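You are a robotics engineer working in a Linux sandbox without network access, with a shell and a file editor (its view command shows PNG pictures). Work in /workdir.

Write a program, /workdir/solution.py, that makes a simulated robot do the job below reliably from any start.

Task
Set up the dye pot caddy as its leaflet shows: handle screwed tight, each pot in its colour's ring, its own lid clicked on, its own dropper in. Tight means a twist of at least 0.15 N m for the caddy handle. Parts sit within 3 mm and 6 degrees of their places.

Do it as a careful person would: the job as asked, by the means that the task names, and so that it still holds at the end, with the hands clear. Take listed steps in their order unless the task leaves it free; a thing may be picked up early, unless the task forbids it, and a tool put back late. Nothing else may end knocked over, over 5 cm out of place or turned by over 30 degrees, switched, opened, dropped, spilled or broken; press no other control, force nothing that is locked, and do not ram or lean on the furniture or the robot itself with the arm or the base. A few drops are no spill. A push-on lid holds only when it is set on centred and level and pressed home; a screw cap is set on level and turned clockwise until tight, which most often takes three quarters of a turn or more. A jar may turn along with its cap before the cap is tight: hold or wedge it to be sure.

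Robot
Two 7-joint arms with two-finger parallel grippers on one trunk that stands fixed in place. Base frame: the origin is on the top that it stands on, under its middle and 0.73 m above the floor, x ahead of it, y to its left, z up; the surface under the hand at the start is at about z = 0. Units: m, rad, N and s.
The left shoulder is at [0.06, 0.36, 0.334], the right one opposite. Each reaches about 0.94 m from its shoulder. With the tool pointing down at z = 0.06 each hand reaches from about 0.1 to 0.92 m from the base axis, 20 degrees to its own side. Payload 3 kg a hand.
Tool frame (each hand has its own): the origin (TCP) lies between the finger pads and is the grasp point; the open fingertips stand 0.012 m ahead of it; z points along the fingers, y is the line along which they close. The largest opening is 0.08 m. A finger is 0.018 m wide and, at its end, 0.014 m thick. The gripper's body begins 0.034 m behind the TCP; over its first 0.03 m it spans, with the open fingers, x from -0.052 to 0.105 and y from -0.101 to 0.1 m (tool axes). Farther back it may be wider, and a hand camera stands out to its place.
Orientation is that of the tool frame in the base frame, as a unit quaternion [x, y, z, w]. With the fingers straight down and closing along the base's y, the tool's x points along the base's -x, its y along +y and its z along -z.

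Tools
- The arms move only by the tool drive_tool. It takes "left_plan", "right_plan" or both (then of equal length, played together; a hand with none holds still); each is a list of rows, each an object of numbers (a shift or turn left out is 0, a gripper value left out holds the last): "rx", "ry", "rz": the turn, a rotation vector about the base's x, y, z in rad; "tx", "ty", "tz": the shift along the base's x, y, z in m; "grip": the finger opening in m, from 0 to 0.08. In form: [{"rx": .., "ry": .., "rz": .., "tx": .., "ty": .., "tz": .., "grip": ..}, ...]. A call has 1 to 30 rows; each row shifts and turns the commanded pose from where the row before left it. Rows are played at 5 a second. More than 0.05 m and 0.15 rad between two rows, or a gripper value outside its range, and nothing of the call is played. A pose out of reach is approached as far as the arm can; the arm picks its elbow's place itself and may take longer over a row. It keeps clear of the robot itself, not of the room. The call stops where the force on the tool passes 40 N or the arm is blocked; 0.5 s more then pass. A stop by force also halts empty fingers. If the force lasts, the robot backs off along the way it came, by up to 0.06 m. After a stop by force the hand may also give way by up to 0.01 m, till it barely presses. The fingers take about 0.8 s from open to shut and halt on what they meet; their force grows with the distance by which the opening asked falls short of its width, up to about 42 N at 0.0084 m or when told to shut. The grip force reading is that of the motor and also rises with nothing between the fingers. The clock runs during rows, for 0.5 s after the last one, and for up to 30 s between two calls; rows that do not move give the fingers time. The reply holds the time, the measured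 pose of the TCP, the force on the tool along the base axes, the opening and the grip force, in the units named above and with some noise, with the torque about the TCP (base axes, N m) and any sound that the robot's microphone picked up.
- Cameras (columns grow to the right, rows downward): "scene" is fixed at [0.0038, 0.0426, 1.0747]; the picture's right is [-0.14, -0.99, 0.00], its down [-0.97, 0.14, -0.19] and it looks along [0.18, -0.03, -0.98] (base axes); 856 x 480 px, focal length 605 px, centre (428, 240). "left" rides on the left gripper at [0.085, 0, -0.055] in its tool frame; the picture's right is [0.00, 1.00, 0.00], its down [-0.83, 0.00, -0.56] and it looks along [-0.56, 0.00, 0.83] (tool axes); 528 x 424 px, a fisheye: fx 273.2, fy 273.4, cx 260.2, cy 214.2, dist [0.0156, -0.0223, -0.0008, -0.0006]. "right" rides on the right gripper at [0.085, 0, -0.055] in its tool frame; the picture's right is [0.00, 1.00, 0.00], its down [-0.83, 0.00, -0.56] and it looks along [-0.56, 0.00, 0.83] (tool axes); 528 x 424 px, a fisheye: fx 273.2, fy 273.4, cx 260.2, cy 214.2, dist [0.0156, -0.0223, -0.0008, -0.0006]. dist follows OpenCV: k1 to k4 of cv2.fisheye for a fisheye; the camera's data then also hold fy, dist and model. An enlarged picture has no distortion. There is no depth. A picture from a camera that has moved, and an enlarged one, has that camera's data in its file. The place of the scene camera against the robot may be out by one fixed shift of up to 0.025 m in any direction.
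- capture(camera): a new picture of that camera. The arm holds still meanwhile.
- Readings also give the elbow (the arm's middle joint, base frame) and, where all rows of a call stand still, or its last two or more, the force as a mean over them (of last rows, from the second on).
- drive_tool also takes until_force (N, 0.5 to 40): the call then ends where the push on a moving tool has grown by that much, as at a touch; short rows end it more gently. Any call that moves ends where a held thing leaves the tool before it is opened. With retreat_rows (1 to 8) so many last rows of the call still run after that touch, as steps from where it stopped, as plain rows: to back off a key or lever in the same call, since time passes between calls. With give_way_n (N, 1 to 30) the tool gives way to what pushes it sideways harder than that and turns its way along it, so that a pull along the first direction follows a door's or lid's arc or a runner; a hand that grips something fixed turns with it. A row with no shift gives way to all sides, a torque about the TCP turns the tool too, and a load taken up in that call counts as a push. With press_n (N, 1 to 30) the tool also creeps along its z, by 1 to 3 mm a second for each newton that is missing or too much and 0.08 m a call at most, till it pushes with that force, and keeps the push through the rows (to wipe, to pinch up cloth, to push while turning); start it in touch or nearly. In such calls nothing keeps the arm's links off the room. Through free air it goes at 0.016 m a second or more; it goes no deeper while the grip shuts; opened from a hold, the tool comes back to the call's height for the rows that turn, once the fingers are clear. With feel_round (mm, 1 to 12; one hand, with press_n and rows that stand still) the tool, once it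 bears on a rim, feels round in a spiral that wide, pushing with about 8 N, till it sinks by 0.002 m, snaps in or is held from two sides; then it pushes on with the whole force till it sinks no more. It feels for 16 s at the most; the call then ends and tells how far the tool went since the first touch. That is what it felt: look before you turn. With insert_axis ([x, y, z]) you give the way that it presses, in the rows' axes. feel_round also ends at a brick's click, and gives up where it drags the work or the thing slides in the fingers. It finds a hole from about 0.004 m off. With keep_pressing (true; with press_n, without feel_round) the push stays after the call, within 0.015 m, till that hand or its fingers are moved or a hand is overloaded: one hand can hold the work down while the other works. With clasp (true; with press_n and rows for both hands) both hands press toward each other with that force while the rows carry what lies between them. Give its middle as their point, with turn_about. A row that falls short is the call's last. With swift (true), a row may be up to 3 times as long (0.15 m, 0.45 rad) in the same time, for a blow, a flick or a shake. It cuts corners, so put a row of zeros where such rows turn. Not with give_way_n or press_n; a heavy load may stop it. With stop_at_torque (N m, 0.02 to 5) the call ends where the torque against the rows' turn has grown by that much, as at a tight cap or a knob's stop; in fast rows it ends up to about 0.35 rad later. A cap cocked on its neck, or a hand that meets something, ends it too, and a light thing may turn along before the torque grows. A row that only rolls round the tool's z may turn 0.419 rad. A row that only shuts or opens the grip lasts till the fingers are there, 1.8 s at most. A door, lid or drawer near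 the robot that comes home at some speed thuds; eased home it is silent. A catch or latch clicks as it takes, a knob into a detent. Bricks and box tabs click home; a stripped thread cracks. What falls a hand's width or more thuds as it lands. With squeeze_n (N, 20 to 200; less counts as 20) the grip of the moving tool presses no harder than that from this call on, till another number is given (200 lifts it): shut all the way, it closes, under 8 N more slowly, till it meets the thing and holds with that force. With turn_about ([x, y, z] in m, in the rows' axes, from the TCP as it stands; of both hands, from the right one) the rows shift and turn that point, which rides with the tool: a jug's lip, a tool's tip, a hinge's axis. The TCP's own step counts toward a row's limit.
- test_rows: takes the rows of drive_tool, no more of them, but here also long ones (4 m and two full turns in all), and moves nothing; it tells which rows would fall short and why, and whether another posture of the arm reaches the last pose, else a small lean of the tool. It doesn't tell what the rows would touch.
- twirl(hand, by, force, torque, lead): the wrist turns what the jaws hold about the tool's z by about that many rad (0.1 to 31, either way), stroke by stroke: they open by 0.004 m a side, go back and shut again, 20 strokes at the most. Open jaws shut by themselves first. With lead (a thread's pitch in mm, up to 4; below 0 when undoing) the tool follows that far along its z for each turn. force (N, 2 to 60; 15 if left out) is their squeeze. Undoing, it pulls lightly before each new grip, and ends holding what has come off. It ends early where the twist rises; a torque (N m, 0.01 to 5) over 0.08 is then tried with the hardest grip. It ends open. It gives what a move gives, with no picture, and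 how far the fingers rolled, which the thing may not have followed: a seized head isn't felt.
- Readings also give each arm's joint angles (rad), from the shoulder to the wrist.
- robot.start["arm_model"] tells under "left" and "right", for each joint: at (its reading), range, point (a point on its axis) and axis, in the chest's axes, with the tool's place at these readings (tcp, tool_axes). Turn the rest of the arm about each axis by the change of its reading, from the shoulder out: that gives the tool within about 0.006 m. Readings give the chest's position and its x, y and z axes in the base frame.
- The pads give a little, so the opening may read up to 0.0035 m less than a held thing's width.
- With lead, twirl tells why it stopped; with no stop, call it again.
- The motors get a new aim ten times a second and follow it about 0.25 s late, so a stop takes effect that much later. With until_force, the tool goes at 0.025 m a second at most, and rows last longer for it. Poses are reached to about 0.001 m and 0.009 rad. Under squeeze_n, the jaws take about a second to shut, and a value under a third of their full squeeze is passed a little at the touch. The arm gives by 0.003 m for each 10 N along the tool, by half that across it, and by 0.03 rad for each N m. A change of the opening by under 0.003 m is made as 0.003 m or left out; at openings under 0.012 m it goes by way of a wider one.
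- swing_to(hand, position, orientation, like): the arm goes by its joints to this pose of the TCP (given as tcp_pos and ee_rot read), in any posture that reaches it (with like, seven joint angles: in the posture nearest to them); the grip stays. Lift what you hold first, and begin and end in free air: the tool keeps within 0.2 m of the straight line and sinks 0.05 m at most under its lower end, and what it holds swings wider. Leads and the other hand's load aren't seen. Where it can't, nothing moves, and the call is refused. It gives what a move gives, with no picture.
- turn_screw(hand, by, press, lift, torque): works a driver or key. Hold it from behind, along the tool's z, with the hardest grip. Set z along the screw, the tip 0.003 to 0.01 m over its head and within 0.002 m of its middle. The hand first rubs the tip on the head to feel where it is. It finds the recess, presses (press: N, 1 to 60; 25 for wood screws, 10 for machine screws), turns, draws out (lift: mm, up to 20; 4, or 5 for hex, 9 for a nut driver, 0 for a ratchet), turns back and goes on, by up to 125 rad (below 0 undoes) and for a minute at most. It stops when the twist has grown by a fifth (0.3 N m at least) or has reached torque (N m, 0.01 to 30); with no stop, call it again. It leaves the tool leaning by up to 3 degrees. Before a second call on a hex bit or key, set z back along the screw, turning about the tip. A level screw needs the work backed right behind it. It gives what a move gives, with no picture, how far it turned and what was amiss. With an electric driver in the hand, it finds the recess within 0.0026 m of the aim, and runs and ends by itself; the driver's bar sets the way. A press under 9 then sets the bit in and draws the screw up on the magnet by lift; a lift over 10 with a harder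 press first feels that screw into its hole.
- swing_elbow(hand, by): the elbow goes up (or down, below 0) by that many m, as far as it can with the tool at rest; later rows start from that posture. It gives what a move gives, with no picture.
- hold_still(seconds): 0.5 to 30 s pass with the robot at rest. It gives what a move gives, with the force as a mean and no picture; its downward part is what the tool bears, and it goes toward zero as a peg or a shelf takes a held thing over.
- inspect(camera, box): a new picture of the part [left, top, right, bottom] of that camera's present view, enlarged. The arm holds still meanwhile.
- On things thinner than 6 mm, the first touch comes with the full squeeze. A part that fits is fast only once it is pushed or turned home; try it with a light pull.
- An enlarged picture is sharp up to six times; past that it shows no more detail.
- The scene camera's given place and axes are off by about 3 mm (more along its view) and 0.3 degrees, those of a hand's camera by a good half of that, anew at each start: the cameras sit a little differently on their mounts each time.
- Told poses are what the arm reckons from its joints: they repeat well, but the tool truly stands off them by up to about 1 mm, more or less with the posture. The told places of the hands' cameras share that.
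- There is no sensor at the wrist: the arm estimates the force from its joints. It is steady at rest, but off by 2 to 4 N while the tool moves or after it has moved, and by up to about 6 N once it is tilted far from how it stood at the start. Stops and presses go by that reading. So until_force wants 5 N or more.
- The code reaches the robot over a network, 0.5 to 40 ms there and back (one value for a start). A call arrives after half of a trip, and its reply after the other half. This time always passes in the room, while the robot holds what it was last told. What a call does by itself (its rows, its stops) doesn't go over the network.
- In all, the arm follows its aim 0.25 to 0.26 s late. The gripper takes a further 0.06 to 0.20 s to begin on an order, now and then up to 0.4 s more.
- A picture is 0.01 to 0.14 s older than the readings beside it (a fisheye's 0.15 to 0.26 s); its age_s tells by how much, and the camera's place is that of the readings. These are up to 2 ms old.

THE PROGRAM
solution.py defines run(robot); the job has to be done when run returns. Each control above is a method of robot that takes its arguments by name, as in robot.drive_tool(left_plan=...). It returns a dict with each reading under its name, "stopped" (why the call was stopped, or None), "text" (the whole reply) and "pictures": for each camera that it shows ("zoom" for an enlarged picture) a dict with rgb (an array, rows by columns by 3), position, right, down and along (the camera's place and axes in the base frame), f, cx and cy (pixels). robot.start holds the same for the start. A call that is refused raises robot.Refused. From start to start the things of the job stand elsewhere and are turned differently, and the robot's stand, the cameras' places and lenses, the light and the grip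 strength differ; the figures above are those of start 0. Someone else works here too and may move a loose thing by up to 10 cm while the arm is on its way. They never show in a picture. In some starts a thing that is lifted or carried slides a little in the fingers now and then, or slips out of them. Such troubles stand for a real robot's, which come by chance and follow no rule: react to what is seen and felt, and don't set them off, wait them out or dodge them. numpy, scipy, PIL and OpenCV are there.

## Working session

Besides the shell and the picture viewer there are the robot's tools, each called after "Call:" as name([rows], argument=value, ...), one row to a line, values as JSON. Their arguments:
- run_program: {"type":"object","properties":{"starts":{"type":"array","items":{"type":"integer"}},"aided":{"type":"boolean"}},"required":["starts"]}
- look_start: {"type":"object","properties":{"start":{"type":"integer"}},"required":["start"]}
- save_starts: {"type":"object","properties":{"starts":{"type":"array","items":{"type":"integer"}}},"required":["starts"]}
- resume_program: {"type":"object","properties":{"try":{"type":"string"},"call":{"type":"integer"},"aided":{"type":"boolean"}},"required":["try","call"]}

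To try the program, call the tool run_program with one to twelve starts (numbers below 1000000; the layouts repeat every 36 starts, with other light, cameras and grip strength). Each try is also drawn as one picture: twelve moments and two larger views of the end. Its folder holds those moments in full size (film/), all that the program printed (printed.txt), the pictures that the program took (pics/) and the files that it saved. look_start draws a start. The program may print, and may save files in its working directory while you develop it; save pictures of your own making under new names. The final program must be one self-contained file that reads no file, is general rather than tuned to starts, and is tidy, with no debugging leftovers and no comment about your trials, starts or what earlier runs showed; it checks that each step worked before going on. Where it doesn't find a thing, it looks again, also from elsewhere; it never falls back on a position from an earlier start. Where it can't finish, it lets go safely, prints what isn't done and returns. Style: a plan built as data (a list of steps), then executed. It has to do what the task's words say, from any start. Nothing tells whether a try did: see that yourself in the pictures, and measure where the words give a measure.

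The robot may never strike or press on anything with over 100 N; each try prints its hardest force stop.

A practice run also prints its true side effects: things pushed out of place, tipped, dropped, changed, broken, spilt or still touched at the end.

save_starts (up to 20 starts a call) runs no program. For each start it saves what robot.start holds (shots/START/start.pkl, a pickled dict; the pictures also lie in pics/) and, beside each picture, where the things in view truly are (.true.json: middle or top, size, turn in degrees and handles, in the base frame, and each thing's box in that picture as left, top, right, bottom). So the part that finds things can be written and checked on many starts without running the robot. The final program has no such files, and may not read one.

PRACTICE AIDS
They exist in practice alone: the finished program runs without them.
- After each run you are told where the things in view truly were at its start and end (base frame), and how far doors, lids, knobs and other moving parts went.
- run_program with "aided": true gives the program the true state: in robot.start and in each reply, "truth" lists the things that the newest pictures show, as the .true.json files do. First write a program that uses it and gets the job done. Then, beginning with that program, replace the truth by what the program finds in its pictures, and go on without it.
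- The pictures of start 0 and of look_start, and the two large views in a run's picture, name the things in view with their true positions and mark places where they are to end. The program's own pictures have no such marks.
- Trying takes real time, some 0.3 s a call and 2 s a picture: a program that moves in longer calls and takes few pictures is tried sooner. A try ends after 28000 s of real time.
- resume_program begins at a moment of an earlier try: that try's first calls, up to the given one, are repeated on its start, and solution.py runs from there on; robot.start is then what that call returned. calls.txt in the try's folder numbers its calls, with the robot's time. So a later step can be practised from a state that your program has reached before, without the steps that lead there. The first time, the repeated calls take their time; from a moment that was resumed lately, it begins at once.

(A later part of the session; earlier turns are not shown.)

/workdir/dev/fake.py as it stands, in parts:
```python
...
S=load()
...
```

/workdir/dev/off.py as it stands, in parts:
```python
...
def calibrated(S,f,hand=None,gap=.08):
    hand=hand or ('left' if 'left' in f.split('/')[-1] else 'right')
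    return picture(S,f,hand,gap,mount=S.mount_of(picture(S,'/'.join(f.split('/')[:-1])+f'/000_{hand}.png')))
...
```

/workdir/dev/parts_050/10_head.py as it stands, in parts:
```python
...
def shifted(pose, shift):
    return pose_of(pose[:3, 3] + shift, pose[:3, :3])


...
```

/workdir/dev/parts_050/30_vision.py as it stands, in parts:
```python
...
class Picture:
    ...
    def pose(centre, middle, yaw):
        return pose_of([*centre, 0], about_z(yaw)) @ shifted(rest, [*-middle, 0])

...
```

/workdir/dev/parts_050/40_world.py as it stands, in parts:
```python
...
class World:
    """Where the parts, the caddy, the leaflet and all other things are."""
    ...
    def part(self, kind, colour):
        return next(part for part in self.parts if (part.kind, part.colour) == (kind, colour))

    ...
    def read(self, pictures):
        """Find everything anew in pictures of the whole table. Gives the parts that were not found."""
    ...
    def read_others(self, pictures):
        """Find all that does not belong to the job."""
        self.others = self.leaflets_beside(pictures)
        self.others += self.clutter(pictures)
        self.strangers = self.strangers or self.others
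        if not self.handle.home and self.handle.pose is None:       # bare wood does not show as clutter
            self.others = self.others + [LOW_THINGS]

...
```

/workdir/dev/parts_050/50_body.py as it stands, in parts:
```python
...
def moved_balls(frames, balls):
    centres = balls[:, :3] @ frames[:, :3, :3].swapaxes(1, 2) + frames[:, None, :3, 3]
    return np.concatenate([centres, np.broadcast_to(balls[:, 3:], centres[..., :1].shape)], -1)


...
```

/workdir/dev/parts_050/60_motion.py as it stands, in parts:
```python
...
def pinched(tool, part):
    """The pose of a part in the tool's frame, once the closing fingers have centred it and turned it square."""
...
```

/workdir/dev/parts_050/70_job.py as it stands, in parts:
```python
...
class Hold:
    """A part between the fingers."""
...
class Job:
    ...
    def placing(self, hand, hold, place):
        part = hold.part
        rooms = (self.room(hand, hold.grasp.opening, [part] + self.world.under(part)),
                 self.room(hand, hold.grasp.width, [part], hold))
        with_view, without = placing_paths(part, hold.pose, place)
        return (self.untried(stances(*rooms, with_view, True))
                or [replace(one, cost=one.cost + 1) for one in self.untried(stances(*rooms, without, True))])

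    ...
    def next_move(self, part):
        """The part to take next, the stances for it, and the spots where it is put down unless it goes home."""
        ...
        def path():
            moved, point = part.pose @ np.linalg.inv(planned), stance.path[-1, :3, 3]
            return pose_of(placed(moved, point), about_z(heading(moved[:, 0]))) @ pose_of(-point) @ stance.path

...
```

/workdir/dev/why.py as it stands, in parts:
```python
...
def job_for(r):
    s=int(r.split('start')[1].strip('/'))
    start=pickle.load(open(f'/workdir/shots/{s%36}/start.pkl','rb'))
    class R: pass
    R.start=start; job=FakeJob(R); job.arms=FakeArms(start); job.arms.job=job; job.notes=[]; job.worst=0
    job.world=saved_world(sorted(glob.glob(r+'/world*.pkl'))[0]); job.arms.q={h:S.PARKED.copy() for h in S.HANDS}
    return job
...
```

```bash
cd /workdir && grep -l "no room" runs/0[3-5]*/printed.txt; cat > dev/mk.py <<'EOF'
import sys; sys.path.insert(0,'/workdir/dev')
from why import *
def files(R,a,b): return [f for f in sorted(glob.glob(R+'/pics/*.png')) if 'zoom' not in f and a<=int(f.split('/')[-1].split('_')[0])<=b]
for R,col,n in (('runs/051_start435','yellow',8),('runs/051_start442','green',12)):
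    W=S.World(); P=[calibrated(S,f) for f in files(R,5,70)][:n]; W.read(P); W.read_others(P)
    pickle.dump(dict(parts=[(p.pose,p.home) for p in W.parts],caddy=W.caddy,leaflet=W.leaflet,block=W.block,others=W.others),open(R+'/world000.pkl','wb'))
    job=job_for(R); W=job.world; part=W.part('lid',col)
    for p in W.parts:
        if p is part: break
        p.home,p.pose=True,None
    taken,o,spots=job.next_move(part); print(R,part.pose[:2,3].round(3),len(o),len(spots),job.daring,job.parking[0])
    for st in sorted(o,key=lambda s:s.cost)[:12]:
        T=st.path[-1]; out=[]
        for dz in (0,.001,.002,-.001,-.002):
            hold=S.Hold(part,st.grasp,S.pinched(S.shifted(T,[0,0,-dz]),part),[])
            out.append(sum(len(job.placing(st.hand,hold,p)) for p in spots))
        print('  ',st.hand,'cost %.2f tilt %.0f z %.4f'%(st.cost,np.degrees(np.arctan2(T[2,0],-T[2,2])),T[2,3]),'low %.4f'%((S.moved_balls(T[None],S.HAND_BALLS)@[0,0,1,-1]).min()),out)
EOF
python dev/mk.py; ls runs/051_start435/pics | awk -F_ '$1>=480 && $1<=545' | grep png | tr '\n' ' '; echo;  ls runs/051_start442/pics | awk -F_ '$1>=465 && $1<=530' | grep png | tr '\n' ' '
```

```text
runs/044_start401/printed.txt
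runs/051_start435/printed.txt
runs/051_start442/printed.txt
runs/051_start435 [ 0.184 -0.353] 97 4 0.001 0.0
   left cost 2.61 tilt -30 z 0.0288 low 0.0239 [198, 191, 186, 205, 227]
   left cost 2.64 tilt -30 z 0.0288 low 0.0239 [198, 191, 186, 205, 227]
   left cost 2.64 tilt -30 z 0.0288 low 0.0239 [198, 191, 186, 205, 227]
   left cost 2.67 tilt -30 z 0.0288 low 0.0239 [198, 191, 186, 205, 227]
   left cost 2.67 tilt -30 z 0.0288 low 0.0239 [198, 191, 186, 205, 227]
   left cost 2.70 tilt -30 z 0.0288 low 0.0239 [198, 191, 186, 205, 227]
   left cost 2.71 tilt -30 z 0.0288 low 0.0239 [198, 191, 186, 205, 227]
   left cost 2.71 tilt -30 z 0.0288 low 0.0239 [198, 191, 186, 205, 227]
   left cost 2.71 tilt -30 z 0.0288 low 0.0239 [198, 191, 186, 205, 227]
   left cost 2.72 tilt -30 z 0.0288 low 0.0239 [198, 191, 186, 205, 227]
   left cost 2.73 tilt -30 z 0.0288 low 0.0239 [198, 191, 186, 205, 227]
   left cost 2.73 tilt -30 z 0.0288 low 0.0239 [198, 191, 186, 205, 227]
runs/051_start442 [0.059 0.236] 30 4 0.001 0.0
   right cost 3.28 tilt -30 z 0.0274 low 0.0225 [225, 224, 223, 227, 231]
   right cost 3.40 tilt -30 z 0.0274 low 0.0225 [225, 224, 223, 227, 231]
   right cost 3.47 tilt -30 z 0.0274 low 0.0225 [225, 224, 223, 227, 231]
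   right cost 3.61 tilt -30 z 0.0274 low 0.0225 [225, 224, 223, 227, 231]
   right cost 3.61 tilt -30 z 0.0274 low 0.0225 [225, 224, 223, 227, 231]
   right cost 3.73 tilt -30 z 0.0274 low 0.0225 [225, 224, 223, 227, 231]
   right cost 3.74 tilt -30 z 0.0274 low 0.0225 [225, 224, 223, 227, 231]
   right cost 3.80 tilt -30 z 0.0274 low 0.0225 [225, 224, 223, 227, 231]
   right cost 3.87 tilt -30 z 0.0274 low 0.0225 [225, 224, 223, 227, 231]
   right cost 3.90 tilt -30 z 0.0274 low 0.0225 [225, 224, 223, 227, 231]
   right cost 3.90 tilt -30 z 0.0274 low 0.0225 [225, 224, 223, 227, 231]
   right cost 3.93 tilt -30 z 0.0274 low 0.0225 [225, 224, 223, 227, 231]
481_zoom.png 492_left.png 495_left.png 498_left.png 501_left.png 507_right.png 510_right.png 513_right.png 517_right.png 519_zoom.png 521_zoom.png 523_zoom.png 525_zoom.png 534_zoom.png 538_right.png 539_zoom.png 540_zoom.png 
467_zoom.png 473_zoom.png 483_right.png 486_right.png 489_right.png 492_right.png 499_left.png 502_left.png 505_left.png 508_left.png 510_zoom.png 512_zoom.png 514_zoom.png 516_zoom.png 528_zoom.png 
```

```bash
cd /workdir && ls runs/051_start435/pics | awk -F_ '$1>=455 && $1<=482' | grep png | tr '\n' ' '; sed -n 440,462p runs/051_start435/calls.txt | tr '\n' ';'; python - <<'EOF'
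import cv2,glob,numpy as np
rows=[]
for s,a,b,extra in ((435,462,482,(519,534)),(442,452,474,(510,528))):
    fs=sorted(glob.glob(f'runs/051_start{s}/pics/*.png'),key=lambda f:int(f.split('/')[-1].split('_')[0]))
    n=lambda f:int(f.split('/')[-1].split('_')[0])
    ims=[]
    for f in [f for f in fs if a<=n(f)<=b][-4:]+[f for f in fs if n(f) in extra]:
        im=cv2.resize(cv2.imread(f),(300,300)); cv2.putText(im,f'{s} '+f.split('/')[-1],(4,16),0,.5,(255,0,255),2); ims.append(im)
    rows.append(np.hstack(ims))
cv2.imwrite('/tmp/sheet.png',np.vstack(rows))
EOF
```

```text
460_zoom.png 471_left.png 472_zoom.png 475_zoom.png 478_zoom.png 481_zoom.png 440 715.4 s hold_still;441 715.5 s capture;442 717.9 s swing_to;443 718.9 s hold_still;444 718.9 s capture;445 721.3 s swing_to;446 722.3 s hold_still;447 722.4 s capture;448 724.5 s swing_to;449 725.5 s hold_still;450 725.5 s capture;451 727.2 s swing_to;452 729.2 s swing_to;453 731.3 s drive_tool;454 733.5 s swing_to;455 734.6 s hold_still;456 734.6 s capture;457 737.0 s swing_to;458 738.0 s hold_still;459 738.1 s capture;460 740.5 s swing_to;461 741.5 s hold_still;462 741.5 s capture;
```

View /tmp/sheet.png

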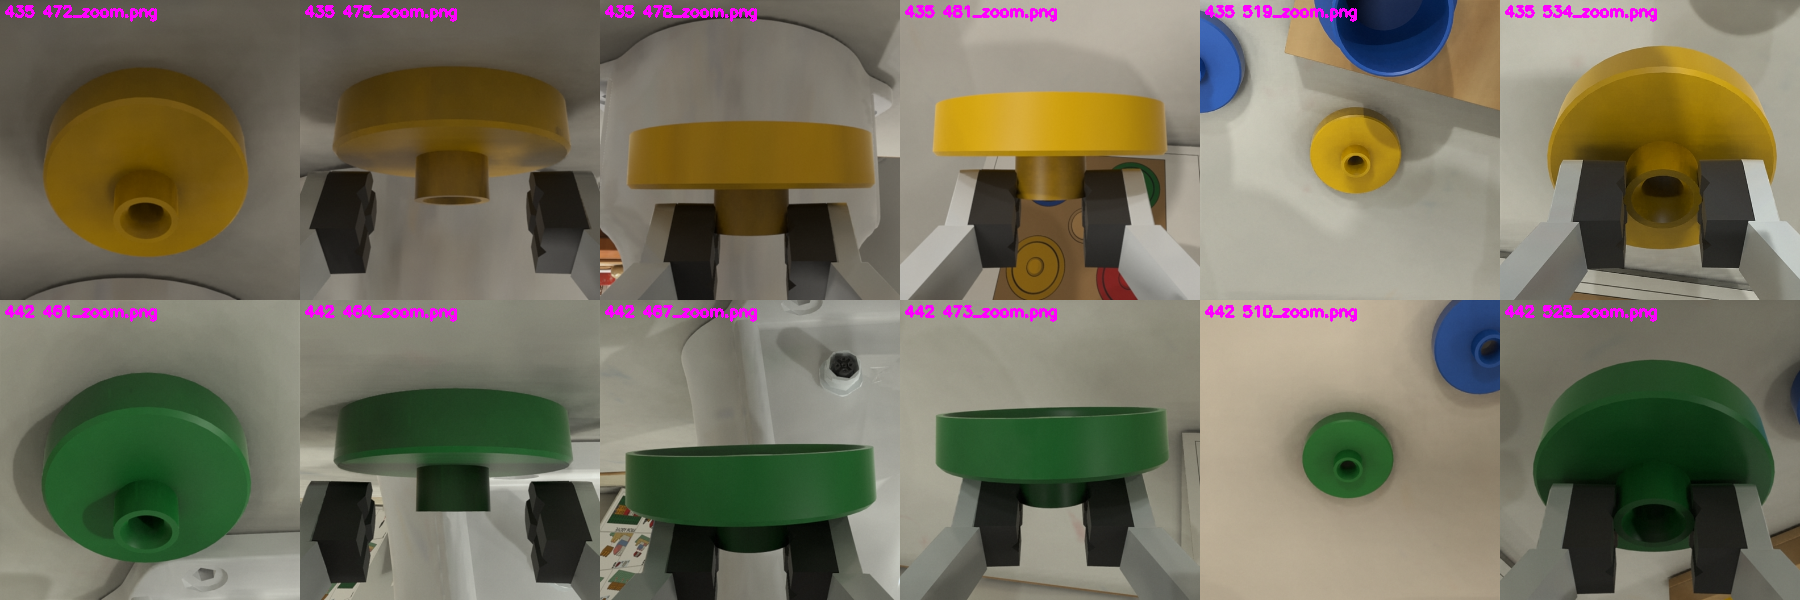

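```bash
cd /workdir && cat > dev/ends.py <<'EOF'
import cv2,glob,sys,numpy as np
ims=[]
for R in sorted(glob.glob(f'runs/{sys.argv[1]}_start*')):
    im=cv2.imread(sorted(glob.glob(R+'/film/*.png'))[-1]); h,w=im.shape[:2]
    im=cv2.resize(im[h//6:h*5//6,w//5:w*4//5],(400,250),interpolation=cv2.INTER_CUBIC); cv2.putText(im,R[-3:],(4,16),0,.55,(255,0,255),2); ims.append(im)
cv2.imwrite('/tmp/ends.png',np.vstack([np.hstack(ims[k:k+4]) for k in (0,4,8)]))
EOF
python dev/ends.py 051; cmp solution.py dev/solution_050.py && echo same
```

```text
same
```

View /tmp/ends.png

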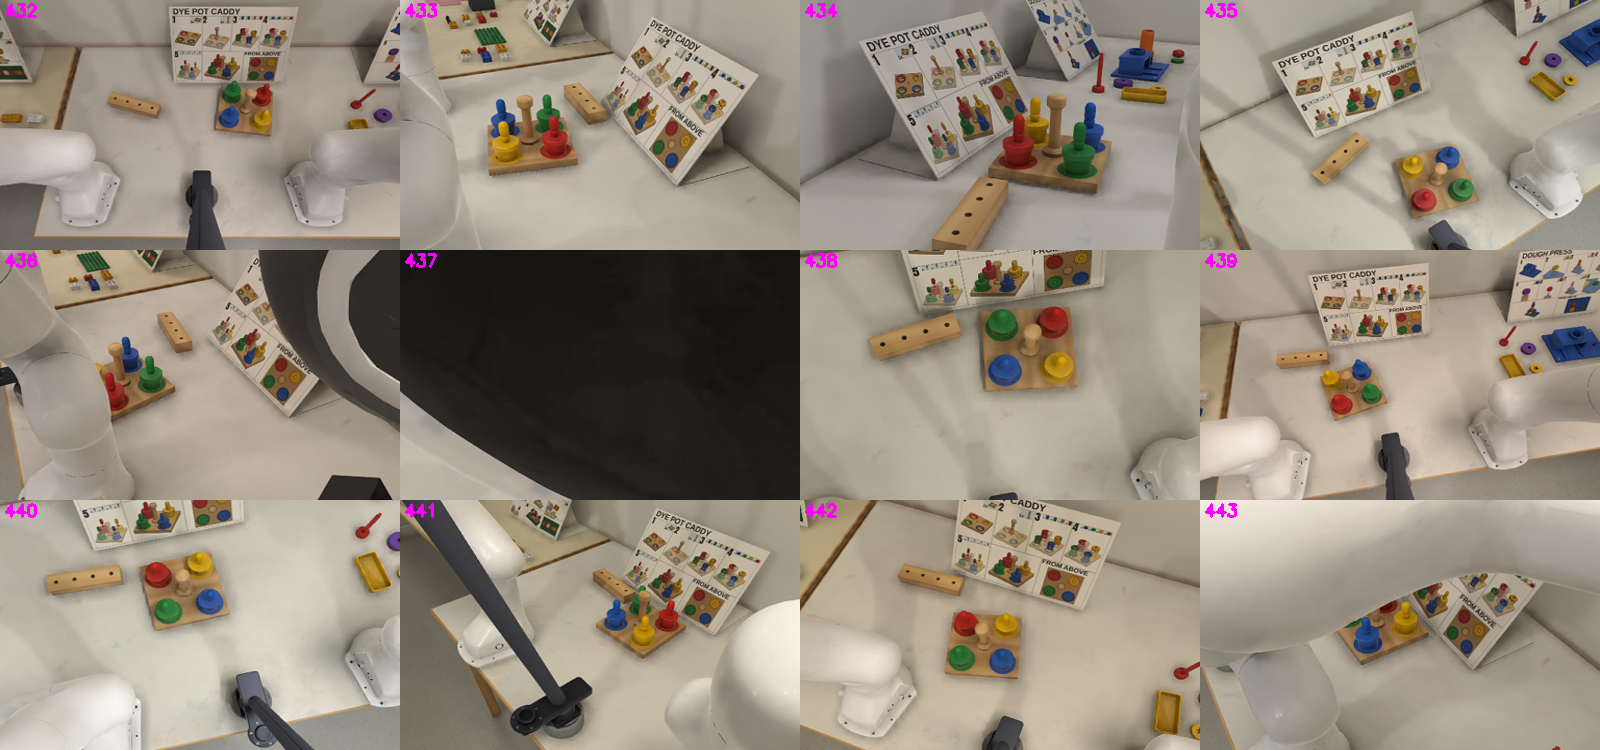

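```bash
cd /workdir && cat > dev/lasts.py <<'EOF'
import cv2,glob,sys,numpy as np
rows=[]
for s in sys.argv[2:]:
    fs=sorted(glob.glob(f'runs/{sys.argv[1]}_start{s}/pics/*.png'),key=lambda f:int(f.split('/')[-1].split('_')[0]))
    full=[f for f in fs if 'zoom' not in f]; ims=[]
    for f in (full[-3],full[-1],fs[-1]):
        im=cv2.resize(cv2.imread(f),(330,265)); cv2.putText(im,f'{s} '+f.split('/')[-1],(4,16),0,.5,(255,0,255),2); ims.append(im)
    rows.append(np.hstack(ims))
cv2.imwrite('/tmp/sheet.png',np.vstack(rows))
EOF
python dev/lasts.py 051 436 437 443
```

```text
(no output)
```

View /tmp/sheet.png

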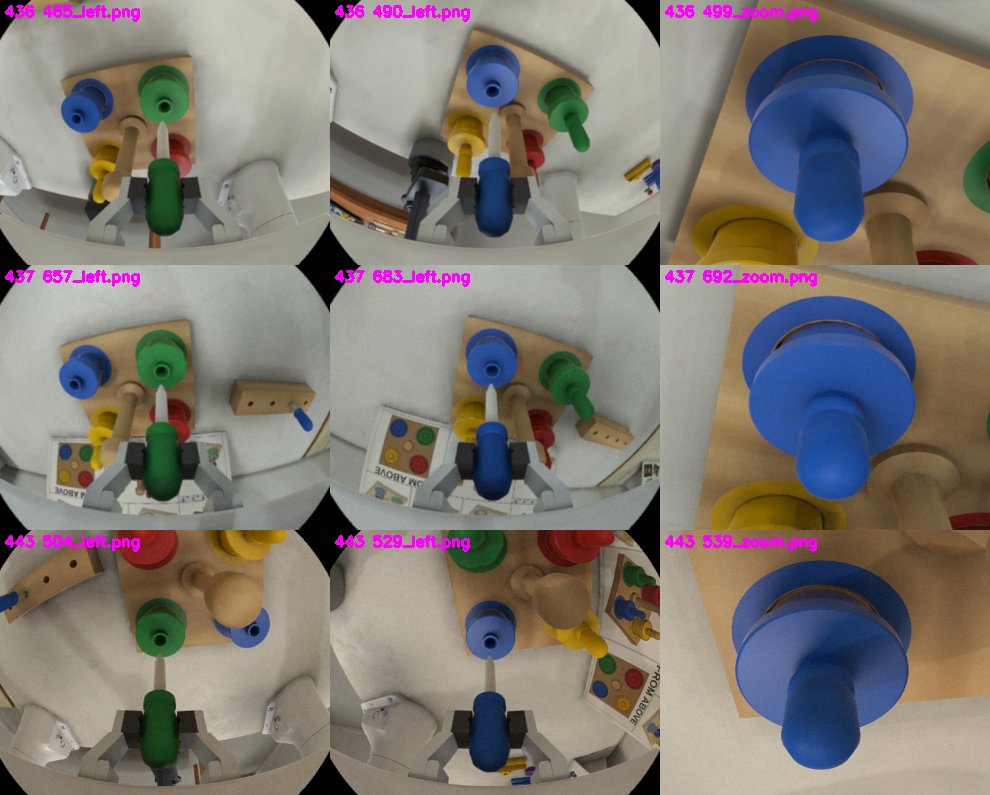

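```bash
cd /workdir && cmp solution.py dev/solution_050.py && echo same && wc -l solution.py && python -m py_compile solution.py && echo compiles && grep -nE "open\(|truth|pickle|np\.load|imread|imwrite" solution.py | head; ls
```

```text
same
1984 solution.py
compiles
__pycache__
dev
pics
runs
shots
solution.py
start0
view
```

Call:
run_program(starts=[444,445,446,447,448,449,450,451,452,453,454,455])

```text
start 444: the program ran to its end; ended at 882 s after 640 calls; force stops 0; side effects: none; picture: runs/052_start444/film.png
truly, at the start (base frame, m): pot caddy middle [0.387, -0.014, 0.019], turned -82.0 degrees; dye pot middle [0.442, -0.221, 0.029], turned 29.0 degrees; dropper middle [0.428, 0.205, 0.058], turned -111.0 degrees; dropper middle [0.461, 0.294, 0.058], turned -111.0 degrees; dye pot middle [0.302, -0.178, 0.029], turned 154.0 degrees; dropper middle [0.41, 0.16, 0.058], turned -111.0 degrees; dye pot middle [0.249, 0.168, 0.029], turned 161.0 degrees; dropper middle [0.445, 0.252, 0.058], turned -111.0 degrees; caddy handle middle [0.162, -0.228, 0.02], turned -42.0 degrees; pot lid middle [0.172, 0.065, 0.011], turned 29.0 degrees; pot lid middle [0.334, -0.272, 0.011], turned 53.0 degrees; pot lid middle [0.245, 0.393, 0.011], turned 80.0 degrees; pot lid middle [0.325, -0.373, 0.011], turned -148.0 degrees; dye pot caddy leaflet middle [0.625, -0.05, 0.133], turned -90.0 degrees; dropper block middle [0.435, 0.228, 0.02], turned -111.0 degrees; white two-by-three brick middle [0.353, 0.651, 0.012], turned 88.0 degrees
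truly, at the end (base frame, m): pot caddy middle [0.386, -0.013, 0.019], turned -81.0 degrees; dye pot middle [0.431, 0.049, 0.037], turned 74.0 degrees; dropper middle [0.431, 0.049, 0.072], turned -110.0 degrees; dye pot middle [0.449, -0.06, 0.037], turned 34.0 degrees; dropper middle [0.449, -0.06, 0.072], turned -88.0 degrees; dye pot middle [0.323, 0.033, 0.037], turned -151.0 degrees; dropper middle [0.324, 0.033, 0.072], turned -42.0 degrees; dye pot middle [0.341, -0.077, 0.037], turned 12.0 degrees; dropper middle [0.341, -0.077, 0.072], turned -79.0 degrees; caddy handle middle [0.386, -0.013, 0.091], turned -174.0 degrees; pot lid middle [0.431, 0.049, 0.068], turned 51.0 degrees; pot lid middle [0.449, -0.06, 0.068], turned 49.0 degrees; pot lid middle [0.323, 0.033, 0.068], turned -61.0 degrees; pot lid middle [0.341, -0.077, 0.068], turned -42.0 degrees
set the blue pot in its ring: the blue pot does not go home
set the blue pot in its ring: the blue pot slipped out of the fingers
The caddy is set up.

start 445: the program ran to its end; ended at 660 s after 469 calls; force stops 0; side effects: none; picture: runs/052_start445/film.png
truly, at the start (base frame, m): pot caddy middle [0.38, 0.058, 0.019], turned -95.0 degrees; dye pot middle [0.354, -0.275, 0.029], turned 162.0 degrees; dropper middle [0.388, 0.29, 0.058], turned -114.0 degrees; dye pot middle [0.289, 0.355, 0.029], turned -80.0 degrees; dropper middle [0.426, 0.377, 0.058], turned -114.0 degrees; dye pot middle [0.305, -0.146, 0.029], turned -71.0 degrees; dropper middle [0.369, 0.246, 0.058], turned -114.0 degrees; dye pot middle [0.583, 0.354, 0.029], turned 143.0 degrees; dropper middle [0.408, 0.335, 0.058], turned -114.0 degrees; caddy handle middle [0.578, -0.243, 0.02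], turned -155.0 degrees; pot lid middle [0.184, 0.158, 0.011], turned -83.0 degrees; pot lid middle [0.156, -0.213, 0.011], turned -114.0 degrees; pot lid middle [0.276, 0.259, 0.011], turned -57.0 degrees; pot lid middle [0.206, 0.004, 0.011], turned 100.0 degrees; dye pot caddy leaflet middle [0.617, 0.078, 0.133], turned -90.0 degrees; dropper block middle [0.397, 0.312, 0.02], turned -114.0 degrees
truly, at the end (base frame, m): pot caddy middle [0.38, 0.058, 0.019], turned -93.0 degrees; dye pot middle [0.438, 0.111, 0.037], turned 150.0 degrees; dropper middle [0.439, 0.111, 0.072], turned -117.0 degrees; dye pot middle [0.432, -0.001, 0.037], turned -53.0 degrees; dropper middle [0.432, -0.001, 0.072], turned 100.0 degrees; dye pot middle [0.328, 0.117, 0.037], turned -22.0 degrees; dropper middle [0.328, 0.118, 0.072], turned -50.0 degrees; dye pot middle [0.323, 0.007, 0.037], turned -168.0 degrees; dropper middle [0.323, 0.007, 0.072], turned -147.0 degrees; caddy handle middle [0.38, 0.058, 0.091], turned 117.0 degrees; pot lid middle [0.438, 0.111, 0.068], turned -34.0 degrees; pot lid middle [0.432, -0.001, 0.068], turned -161.0 degrees; pot lid middle [0.328, 0.117, 0.068], turned -106.0 degrees; pot lid middle [0.323, 0.007, 0.068], turned 37.0 degrees
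The caddy is set up.

start 446: the program ran to its end; ended at 655 s after 474 calls; force stops 0; side effects: none; picture: runs/052_start446/film.png
truly, at the start (base frame, m): pot caddy middle [0.331, -0.034, 0.019], turned -100.0 degrees; dye pot middle [0.465, -0.213, 0.029], turned -44.0 degrees; dropper middle [0.417, 0.212, 0.058], turned -123.0 degrees; dye pot middle [0.343, 0.427, 0.029], turned -6.0 degrees; dropper middle [0.467, 0.292, 0.058], turned -123.0 degrees; dye pot middle [0.164, 0.017, 0.029], turned -92.0 degrees; dropper middle [0.39, 0.171, 0.058], turned -123.0 degrees; dye pot middle [0.22, 0.139, 0.029], turned -157.0 degrees; dropper middle [0.443, 0.254, 0.058], turned -123.0 degrees; caddy handle middle [0.34, -0.186, 0.02], turned 0.0 degrees; pot lid middle [0.091, 0.152, 0.011], turned 19.0 degrees; pot lid middle [0.112, -0.171, 0.011], turned 96.0 degrees; pot lid middle [0.229, 0.348, 0.011], turned 38.0 degrees; pot lid middle [0.227, -0.207, 0.011], turned -94.0 degrees; dye pot caddy leaflet middle [0.626, 0.001, 0.133], turned -90.0 degrees; dropper block middle [0.429, 0.233, 0.02], turned -123.0 degrees
truly, at the end (base frame, m): pot caddy middle [0.33, -0.033, 0.019], turned -97.0 degrees; dye pot middle [0.392, 0.014, 0.037], turned -104.0 degrees; dropper middle [0.392, 0.014, 0.072], turned -160.0 degrees; dye pot middle [0.378, -0.096, 0.037], turned -110.0 degrees; dropper middle [0.377, -0.096, 0.072], turned 102.0 degrees; dye pot middle [0.282, 0.028, 0.037], turned 37.0 degrees; dropper middle [0.282, 0.028, 0.072], turned -70.0 degrees; dye pot middle [0.269, -0.082, 0.037], turned 166.0 degrees; dropper middle [0.27, -0.082, 0.072], turned -101.0 degrees; caddy handle middle [0.33, -0.033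, 0.091], turned -22.0 degrees; pot lid middle [0.392, 0.014, 0.068], turned 87.0 degrees; pot lid middle [0.378, -0.096, 0.068], turned 59.0 degrees; pot lid middle [0.282, 0.028, 0.068], turned -119.0 degrees; pot lid middle [0.269, -0.082, 0.068], turned 48.0 degrees
The caddy is set up.

start 447: the program ran to its end; ended at 852 s after 586 calls; force stops 0; side effects: none; picture: runs/052_start447/film.png
truly, at the start (base frame, m): pot caddy middle [0.283, 0.094, 0.019], turned -98.0 degrees; dye pot middle [0.347, -0.099, 0.029], turned 2.0 degrees; dropper middle [0.394, 0.301, 0.058], turned -93.0 degrees; dye pot middle [0.542, 0.407, 0.029], turned -45.0 degrees; dropper middle [0.398, 0.395, 0.058], turned -93.0 degrees; dye pot middle [0.08, 0.099, 0.029], turned 50.0 degrees; dropper middle [0.392, 0.252, 0.058], turned -93.0 degrees; dye pot middle [0.297, 0.386, 0.029], turned -6.0 degrees; dropper middle [0.396, 0.35, 0.058], turned -93.0 degrees; caddy handle middle [0.326, -0.241, 0.02], turned 86.0 degrees; pot lid middle [0.294, 0.262, 0.011], turned -26.0 degrees; pot lid middle [0.151, -0.082, 0.011], turned -120.0 degrees; pot lid middle [0.326, 0.52, 0.011], turned -121.0 degrees; pot lid middle [0.264, -0.089, 0.011], turned -28.0 degrees; dye pot caddy leaflet middle [0.541, 0.073, 0.133], turned -89.0 degrees; dropper block middle [0.394, 0.325, 0.02], turned -93.0 degrees
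truly, at the end (base frame, m): pot caddy middle [0.283, 0.094, 0.019], turned -96.0 degrees; dye pot middle [0.343, 0.144, 0.037], turned -56.0 degrees; dropper middle [0.343, 0.144, 0.072], turned -122.0 degrees; dye pot middle [0.332, 0.034, 0.037], turned 174.0 degrees; dropper middle [0.332, 0.034, 0.072], turned -92.0 degrees; dye pot middle [0.234, 0.155, 0.037], turned 96.0 degrees; dye pot middle [0.223, 0.045, 0.037], turned -50.0 degrees; dropper middle [0.224, 0.045, 0.072], turned -115.0 degrees; caddy handle middle [0.283, 0.094, 0.091], turned 10.0 degrees; pot lid middle [0.343, 0.144, 0.068], turned -60.0 degrees; pot lid middle [0.332, 0.034, 0.068], turned -134.0 degrees; pot lid middle [0.234, 0.155, 0.068], turned -60.0 degrees; pot lid middle [0.223, 0.045, 0.068], turned 94.0 degrees
set the red pot in its ring: something has been moved
set the green pot in its ring: the green pot is not where it was
The caddy is set up.

start 448: the program ran to its end; ended at 700 s after 509 calls; force stops 0; side effects: none; picture: runs/052_start448/film.png
truly, at the start (base frame, m): pot caddy middle [0.369, -0.099, 0.019], turned -178.0 degrees; dye pot middle [0.357, -0.366, 0.029], turned 138.0 degrees; dropper middle [0.379, 0.107, 0.058], turned -72.0 degrees; dye pot middle [0.206, 0.267, 0.029], turned 83.0 degrees; dropper middle [0.348, 0.196, 0.058], turned -72.0 degrees; dye pot middle [0.34, -0.286, 0.029], turned 95.0 degrees; dropper middle [0.394, 0.061, 0.058], turned -72.0 degrees; dye pot middle [0.504, 0.158, 0.029], turned 171.0 degrees; dropper middle [0.363, 0.154, 0.058], turned -72.0 degrees; caddy handle middle [0.479, -0.416, 0.02], turned 158.0 degrees; pot lid middle [0.232, 0.08, 0.011], turned 50.0 degrees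; pot lid middle [0.452, -0.341, 0.011], turned -173.0 degrees; pot lid middle [0.161, -0.066, 0.011], turned -119.0 degrees; pot lid middle [0.189, -0.19, 0.011], turned -144.0 degrees; dye pot caddy leaflet middle [0.62, -0.128, 0.133], turned -88.0 degrees; dropper block middle [0.37, 0.129, 0.02], turned -72.0 degrees
truly, at the end (base frame, m): pot caddy middle [0.367, -0.1, 0.019], turned -177.0 degrees; dye pot middle [0.426, -0.152, 0.037], turned 164.0 degrees; dropper middle [0.425, -0.152, 0.072], turned 171.0 degrees; dye pot middle [0.317, -0.158, 0.037], turned 49.0 degrees; dropper middle [0.317, -0.158, 0.072], turned 14.0 degrees; dye pot middle [0.42, -0.042, 0.037], turned 145.0 degrees; dropper middle [0.42, -0.043, 0.072], turned -129.0 degrees; dye pot middle [0.31, -0.049, 0.037], turned 100.0 degrees; dropper middle [0.31, -0.049, 0.072], turned 36.0 degrees; caddy handle middle [0.367, -0.1, 0.091], turned 165.0 degrees; pot lid middle [0.426, -0.152, 0.068], turned 0.0 degrees; pot lid middle [0.317, -0.158, 0.068], turned 123.0 degrees; pot lid middle [0.42, -0.042, 0.068], turned -151.0 degrees; pot lid middle [0.31, -0.049, 0.068], turned -95.0 degrees
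stand the handle on its stud: the handle slipped out of the fingers
The caddy is set up.

start 449: the program ran to its end; ended at 644 s after 460 calls; force stops 0; side effects: none; picture: runs/052_start449/film.png
truly, at the start (base frame, m): pot caddy middle [0.225, -0.012, 0.019], turned -104.0 degrees; dye pot middle [0.297, -0.198, 0.029], turned -18.0 degrees; dropper middle [0.33, 0.315, 0.058], turned -83.0 degrees; dye pot middle [0.268, 0.19, 0.029], turned 0.0 degrees; dropper middle [0.316, 0.409, 0.058], turned -83.0 degrees; dye pot middle [0.542, -0.319, 0.029], turned -66.0 degrees; dropper middle [0.336, 0.267, 0.058], turned -83.0 degrees; dye pot middle [0.111, 0.18, 0.029], turned -43.0 degrees; dropper middle [0.323, 0.364, 0.058], turned -83.0 degrees; caddy handle middle [0.525, -0.2, 0.02], turned 161.0 degrees; pot lid middle [0.423, 0.011, 0.011], turned 41.0 degrees; pot lid middle [0.407, -0.152, 0.011], turned 90.0 degrees; pot lid middle [0.231, 0.335, 0.011], turned 138.0 degrees; pot lid middle [0.18, -0.225, 0.011], turned -53.0 degrees; dye pot caddy leaflet middle [0.603, 0.076, 0.133], turned -90.0 degrees; dropper block middle [0.325, 0.339, 0.02], turned -83.0 degrees
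truly, at the end (base frame, m): pot caddy middle [0.225, -0.011, 0.019], turned -100.0 degrees; dye pot middle [0.289, 0.034, 0.037], turned -88.0 degrees; dropper middle [0.29, 0.034, 0.072], turned -116.0 degrees; dye pot middle [0.27, -0.074, 0.037], turned 72.0 degrees; dropper middle [0.27, -0.074, 0.072], turned -25.0 degrees; dye pot middle [0.181, 0.052, 0.037], turned -40.0 degrees; dropper middle [0.181, 0.052, 0.072], turned -47.0 degrees; dye pot middle [0.162, -0.055, 0.037], turned 155.0 degrees; dropper middle [0.162, -0.055, 0.072], turned -146.0 degrees; caddy handle middle [0.225, -0.011, 0.091], turned -54.0 degrees; pot lid middle [0.289, 0.034, 0.068], turned 174.0 degrees; pot lid middle [0.27, -0.074, 0.068], turned 88.0 degrees; pot lid middle [0.181, 0.052, 0.068], turned -179.0 degrees; pot lid middle [0.162, -0.055, 0.068], turned 116.0 degrees
The caddy is set up.

start 450: the program ran to its end; ended at 699 s after 507 calls; force stops 0; side effects: none; picture: runs/052_start450/film.png
truly, at the start (base frame, m): pot caddy middle [0.333, -0.014, 0.019], turned 7.0 degrees; dye pot middle [0.262, -0.34, 0.029], turned 115.0 degrees; dropper middle [0.419, 0.214, 0.058], turned -103.0 degrees; dye pot middle [0.286, 0.162, 0.029], turned -84.0 degrees; dropper middle [0.438, 0.307, 0.058], turned -103.0 degrees; dye pot middle [0.395, -0.255, 0.029], turned -80.0 degrees; dropper middle [0.409, 0.167, 0.058], turned -103.0 degrees; dropper middle [0.429, 0.263, 0.058], turned -103.0 degrees; caddy handle middle [0.429, -0.173, 0.02], turned 180.0 degrees; pot lid middle [0.538, 0.292, 0.011], turned 100.0 degrees; pot lid middle [0.293, -0.202, 0.011], turned -92.0 degrees; dye pot caddy leaflet middle [0.611, -0.035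, 0.133], turned -89.0 degrees; dropper block middle [0.423, 0.238, 0.02], turned -103.0 degrees; plunger middle [0.42, -0.525, 0.063], turned 90.0 degrees
truly, at the end (base frame, m): pot caddy middle [0.332, -0.013, 0.019], turned 7.0 degrees; dye pot middle [0.27, 0.033, 0.037], turned 168.0 degrees; dropper middle [0.269, 0.033, 0.072], turned 175.0 degrees; dye pot middle [0.379, 0.048, 0.037], turned -24.0 degrees; dropper middle [0.378, 0.048, 0.072], turned -178.0 degrees; dye pot middle [0.284, -0.075, 0.037], turned -56.0 degrees; dropper middle [0.284, -0.076, 0.072], turned -73.0 degrees; dye pot middle [0.392, -0.061, 0.037], turned -159.0 degrees; dropper middle [0.392, -0.061, 0.072], turned -147.0 degrees; caddy handle middle [0.332, -0.013, 0.091], turned 173.0 degrees; pot lid middle [0.27, 0.033, 0.068], turned 160.0 degrees; pot lid middle [0.379, 0.048, 0.068], turned 19.0 degrees; pot lid middle [0.284, -0.075, 0.068], turned 5.0 degrees; pot lid middle [0.392, -0.061, 0.068], turned -63.0 degrees
click the green lid on: the green lid is not where it was
The caddy is set up.

start 451: the program ran to its end; ended at 712 s after 506 calls; force stops 0; side effects: none; picture: runs/052_start451/film.png
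truly, at the start (base frame, m): pot caddy middle [0.243, -0.09, 0.019], turned -85.0 degrees; dye pot middle [0.44, -0.395, 0.029], turned -18.0 degrees; dropper middle [0.402, 0.01, 0.058], turned -93.0 degrees; dye pot middle [0.294, 0.119, 0.029], turned -155.0 degrees; dropper middle [0.406, 0.104, 0.058], turned -93.0 degrees; dye pot middle [0.43, -0.303, 0.029], turned 8.0 degrees; dropper middle [0.4, -0.039, 0.058], turned -93.0 degrees; dropper middle [0.404, 0.059, 0.058], turned -93.0 degrees; caddy handle middle [0.434, -0.207, 0.02], turned 174.0 degrees; pot lid middle [0.233, -0.267, 0.011], turned 41.0 degrees; pot lid middle [0.279, -0.448, 0.011], turned 116.0 degrees; pot lid middle [0.172, 0.169, 0.011], turned 144.0 degrees; pot lid middle [0.178, -0.419, 0.011], turned -34.0 degrees; dye pot caddy leaflet middle [0.624, -0.11, 0.133], turned -90.0 degrees; dropper block middle [0.402, 0.034, 0.02], turned -93.0 degrees; plunger middle [0.42, -0.625, 0.063], turned 90.0 degrees
truly, at the end (base frame, m): pot caddy middle [0.243, -0.089, 0.019], turned -84.0 degrees; dye pot middle [0.293, -0.029, 0.037], turned -65.0 degrees; dropper middle [0.293, -0.028, 0.072], turned -72.0 degrees; dye pot middle [0.303, -0.138, 0.037], turned -172.0 degrees; dropper middle [0.302, -0.138, 0.072], turned 93.0 degrees; dye pot middle [0.184, -0.04, 0.037], turned 179.0 degrees; dropper middle [0.184, -0.04, 0.072], turned -125.0 degrees; dye pot middle [0.193, -0.15, 0.037], turned -116.0 degrees; dropper middle [0.193, -0.149, 0.072], turned -65.0 degrees; caddy handle middle [0.243, -0.089, 0.091], turned -32.0 degrees; pot lid middle [0.293, -0.029, 0.068], turned 9.0 degrees; pot lid middle [0.303, -0.138, 0.068], turned 40.0 degrees; pot lid middle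 [0.184, -0.04, 0.068], turned 15.0 degrees; pot lid middle [0.193, -0.15, 0.068], turned -149.0 degrees
The caddy is set up.

start 452: the program ran to its end; ended at 613 s after 459 calls; force stops 0; side effects: none; picture: runs/052_start452/film.png
truly, at the start (base frame, m): pot caddy middle [0.368, -0.016, 0.019], turned -81.0 degrees; dye pot middle [0.463, -0.178, 0.029], turned -156.0 degrees; dropper middle [0.437, 0.229, 0.058], turned -90.0 degrees; dye pot middle [0.531, 0.403, 0.029], turned 112.0 degrees; dropper middle [0.435, 0.324, 0.058], turned -90.0 degrees; dye pot middle [0.231, -0.378, 0.029], turned -67.0 degrees; dropper middle [0.437, 0.181, 0.058], turned -90.0 degrees; dropper middle [0.436, 0.279, 0.058], turned -90.0 degrees; caddy handle middle [0.488, -0.313, 0.02], turned 121.0 degrees; pot lid middle [0.186, 0.075, 0.011], turned 155.0 degrees; pot lid middle [0.373, -0.263, 0.011], turned -12.0 degrees; pot lid middle [0.338, 0.216, 0.011], turned -67.0 degrees; pot lid middle [0.172, -0.245, 0.011], turned -104.0 degrees; dye pot caddy leaflet middle [0.624, -0.01, 0.133], turned -90.0 degrees; dropper block middle [0.435, 0.253, 0.02], turned -90.0 degrees
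truly, at the end (base frame, m): pot caddy middle [0.366, -0.013, 0.019], turned -81.0 degrees; dye pot middle [0.413, 0.049, 0.037], turned -12.0 degrees; dropper middle [0.413, 0.049, 0.072], turned -110.0 degrees; dye pot middle [0.427, -0.06, 0.037], turned 53.0 degrees; dropper middle [0.427, -0.06, 0.072], turned 159.0 degrees; dye pot middle [0.303, 0.032, 0.037], turned -7.0 degrees; dropper middle [0.302, 0.032, 0.072], turned -155.0 degrees; dye pot middle [0.319, -0.077, 0.037], turned -140.0 degrees; dropper middle [0.319, -0.077, 0.072], turned -73.0 degrees; caddy handle middle [0.366, -0.013, 0.091], turned -119.0 degrees; pot lid middle [0.413, 0.049, 0.068], turned 158.0 degrees; pot lid middle [0.427, -0.06, 0.068], turned -17.0 degrees; pot lid middle [0.303, 0.032, 0.068], turned -105.0 degrees; pot lid middle [0.319, -0.077, 0.068], turned 18.0 degrees
The caddy is set up.

start 453: the program ran to its end; ended at 821 s after 591 calls; force stops 0; side effects: none; picture: runs/052_start453/film.png
truly, at the start (base frame, m): pot caddy middle [0.337, 0.143, 0.019], turned -76.0 degrees; dye pot middle [0.241, -0.185, 0.029], turned 164.0 degrees; dropper middle [0.429, 0.397, 0.058], turned -83.0 degrees; dye pot middle [0.147, 0.206, 0.029], turned 170.0 degrees; dropper middle [0.416, 0.491, 0.058], turned -83.0 degrees; dye pot middle [0.311, -0.065, 0.029], turned -180.0 degrees; dropper middle [0.435, 0.349, 0.058], turned -83.0 degrees; dye pot middle [0.209, 0.406, 0.029], turned 67.0 degrees; dropper middle [0.422, 0.446, 0.058], turned -83.0 degrees; caddy handle middle [0.139, -0.192, 0.02], turned 91.0 degrees; pot lid middle [0.318, 0.455, 0.011], turned 111.0 degrees; pot lid middle [0.41, -0.123, 0.011], turned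 6.0 degrees; pot lid middle [0.298, 0.56, 0.011], turned -118.0 degrees; pot lid middle [0.127, -0.059, 0.011], turned 16.0 degrees; dye pot caddy leaflet middle [0.574, 0.14, 0.133], turned -90.0 degrees; dropper block middle [0.424, 0.421, 0.02], turned -83.0 degrees
truly, at the end (base frame, m): pot caddy middle [0.335, 0.141, 0.019], turned -76.0 degrees; dye pot middle [0.376, 0.207, 0.037], turned 111.0 degrees; dropper middle [0.376, 0.206, 0.072], turned -10.0 degrees; dye pot middle [0.401, 0.101, 0.037], turned 155.0 degrees; dropper middle [0.401, 0.101, 0.072], turned 119.0 degrees; dye pot middle [0.268, 0.182, 0.037], turned -135.0 degrees; dropper middle [0.268, 0.182, 0.072], turned -114.0 degrees; dye pot middle [0.294, 0.074, 0.037], turned -1.0 degrees; dropper middle [0.294, 0.074, 0.072], turned -174.0 degrees; caddy handle middle [0.335, 0.141, 0.091], turned 104.0 degrees; pot lid middle [0.376, 0.207, 0.068], turned 118.0 degrees; pot lid middle [0.401, 0.101, 0.068], turned 13.0 degrees; pot lid middle [0.268, 0.182, 0.068], turned 165.0 degrees; pot lid middle [0.294, 0.074, 0.068], turned 30.0 degrees
click the green lid on: the green lid slipped out of the fingers
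click the green lid on: the fingers did not close on the green lid
The caddy is set up.

start 454: the program ran to its end; ended at 664 s after 492 calls; force stops 0; side effects: none; picture: runs/052_start454/film.png
truly, at the start (base frame, m): pot caddy middle [0.362, -0.055, 0.019], turned -88.0 degrees; dye pot middle [0.451, -0.359, 0.029], turned -18.0 degrees; dropper middle [0.42, 0.142, 0.058], turned -60.0 degrees; dye pot middle [0.294, 0.271, 0.029], turned -88.0 degrees; dropper middle [0.371, 0.222, 0.058], turned -60.0 degrees; dye pot middle [0.199, -0.075, 0.029], turned 18.0 degrees; dropper middle [0.444, 0.1, 0.058], turned -60.0 degrees; dye pot middle [0.185, 0.222, 0.029], turned -149.0 degrees; dropper middle [0.394, 0.184, 0.058], turned -60.0 degrees; caddy handle middle [0.356, -0.243, 0.02], turned -103.0 degrees; pot lid middle [0.122, 0.095, 0.011], turned 146.0 degrees; pot lid middle [0.29, -0.388, 0.011], turned 98.0 degrees; pot lid middle [0.218, 0.119, 0.011], turned -4.0 degrees; pot lid middle [0.107, -0.078, 0.011], turned 11.0 degrees; dye pot caddy leaflet middle [0.602, -0.101, 0.133], turned -92.0 degrees; dropper block middle [0.406, 0.162, 0.02], turned -60.0 degrees
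truly, at the end (base frame, m): pot caddy middle [0.36, -0.055, 0.019], turned -86.0 degrees; dye pot middle [0.412, 0.005, 0.037], turned 54.0 degrees; dropper middle [0.411, 0.005, 0.072], turned -130.0 degrees; dye pot middle [0.419, -0.105, 0.037], turned -151.0 degrees; dropper middle [0.419, -0.105, 0.072], turned -71.0 degrees; dye pot middle [0.302, -0.004, 0.037], turned 54.0 degrees; dropper middle [0.303, -0.004, 0.072], turned 4.0 degrees; dye pot middle [0.31, -0.113, 0.037], turned 171.0 degrees; dropper middle [0.309, -0.113, 0.072], turned 177.0 degrees; caddy handle middle [0.36, -0.055, 0.091], turned 94.0 degrees; pot lid middle [0.412, 0.005, 0.068], turned 137.0 degrees; pot lid middle [0.419, -0.105, 0.068], turned 19.0 degrees; pot lid middle [0.302, -0.004, 0.068], turned 129.0 degrees; pot lid middle [0.31, -0.113, 0.068], turned -51.0 degrees
put the red dropper in: the red dropper slipped out of the fingers
The caddy is set up.

start 455: the program ran to its end; ended at 676 s after 490 calls; force stops 0; side effects: none; picture: runs/052_start455/film.png
truly, at the start (base frame, m): pot caddy middle [0.347, -0.038, 0.019], turned -112.0 degrees; dye pot middle [0.61, -0.293, 0.029], turned 48.0 degrees; dropper middle [0.465, 0.252, 0.058], turned -91.0 degrees; dye pot middle [0.353, 0.168, 0.029], turned -104.0 degrees; dropper middle [0.466, 0.346, 0.058], turned -91.0 degrees; dropper middle [0.464, 0.203, 0.058], turned -91.0 degrees; dye pot middle [0.241, 0.183, 0.029], turned 145.0 degrees; dropper middle [0.466, 0.301, 0.058], turned -91.0 degrees; caddy handle middle [0.279, -0.253, 0.02], turned -96.0 degrees; pot lid middle [0.374, 0.265, 0.011], turned 125.0 degrees; pot lid middle [0.36, -0.355, 0.011], turned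 168.0 degrees; pot lid middle [0.286, 0.361, 0.011], turned 16.0 degrees; pot lid middle [0.451, -0.286, 0.011], turned -163.0 degrees; dye pot caddy leaflet middle [0.613, 0.008, 0.133], turned -89.0 degrees; dropper block middle [0.464, 0.276, 0.02], turned -91.0 degrees
truly, at the end (base frame, m): pot caddy middle [0.347, -0.037, 0.019], turned -110.0 degrees; dye pot middle [0.417, -0.005, 0.037], turned 163.0 degrees; dropper middle [0.417, -0.004, 0.072], turned -120.0 degrees; dye pot middle [0.379, -0.109, 0.037], turned -103.0 degrees; dropper middle [0.379, -0.109, 0.072], turned 136.0 degrees; dye pot middle [0.314, 0.033, 0.037], turned -102.0 degrees; dropper middle [0.314, 0.033, 0.072], turned 16.0 degrees; dye pot middle [0.277, -0.07, 0.037], turned -138.0 degrees; dropper middle [0.277, -0.071, 0.072], turned -82.0 degrees; caddy handle middle [0.347, -0.037, 0.091], turned 18.0 degrees; pot lid middle [0.417, -0.005, 0.068], turned -98.0 degrees; pot lid middle [0.379, -0.109, 0.068], turned 133.0 degrees; pot lid middle [0.314, 0.033, 0.068], turned 159.0 degrees; pot lid middle [0.277, -0.07, 0.068], turned 89.0 degrees
put the red dropper in: the red dropper slipped out of the fingers
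The caddy is set up.
```

```bash
cd /workdir && python dev/ends.py 052 && python dev/lasts.py 052 447 && ls runs/052_start447 runs/052_start447/film && cat runs/052_start447/printed.txt && tail -25 runs/052_start447/calls.txt | cut -c1-200
```

```text
runs/052_start447:
calls.txt
film
film.png
pics
printed.txt
solution.py

runs/052_start447/film:
00_0s.png
01_26s.png
02_74s.png
03_117s.png
04_148s.png
05_215s.png
06_269s.png
07_371s.png
08_466s.png
09_578s.png
10_801s.png
11_852s.png
set the red pot in its ring: something has been moved
set the green pot in its ring: the green pot is not where it was
The caddy is set up.
561 824.5 s hold_still
562 824.5 s capture
563 824.6 s inspect
564 826.2 s drive_tool
565 829.3 s drive_tool
566 829.3 s inspect
567 830.5 s drive_tool
568 832.2 s drive_tool
569 832.3 s inspect
570 834.6 s swing_to
571 836.5 s swing_to
572 836.6 s test_rows
573 837.6 s hold_still
574 837.6 s capture
575 837.7 s inspect
576 837.8 s inspect
577 839.2 s drive_tool
578 839.2 s inspect
579 840.6 s drive_tool
580 845.1 s drive_tool
581 846.4 s drive_tool
582 848.1 s drive_tool
583 848.2 s inspect
584 850.5 s swing_to
585 852.2 s swing_to
```

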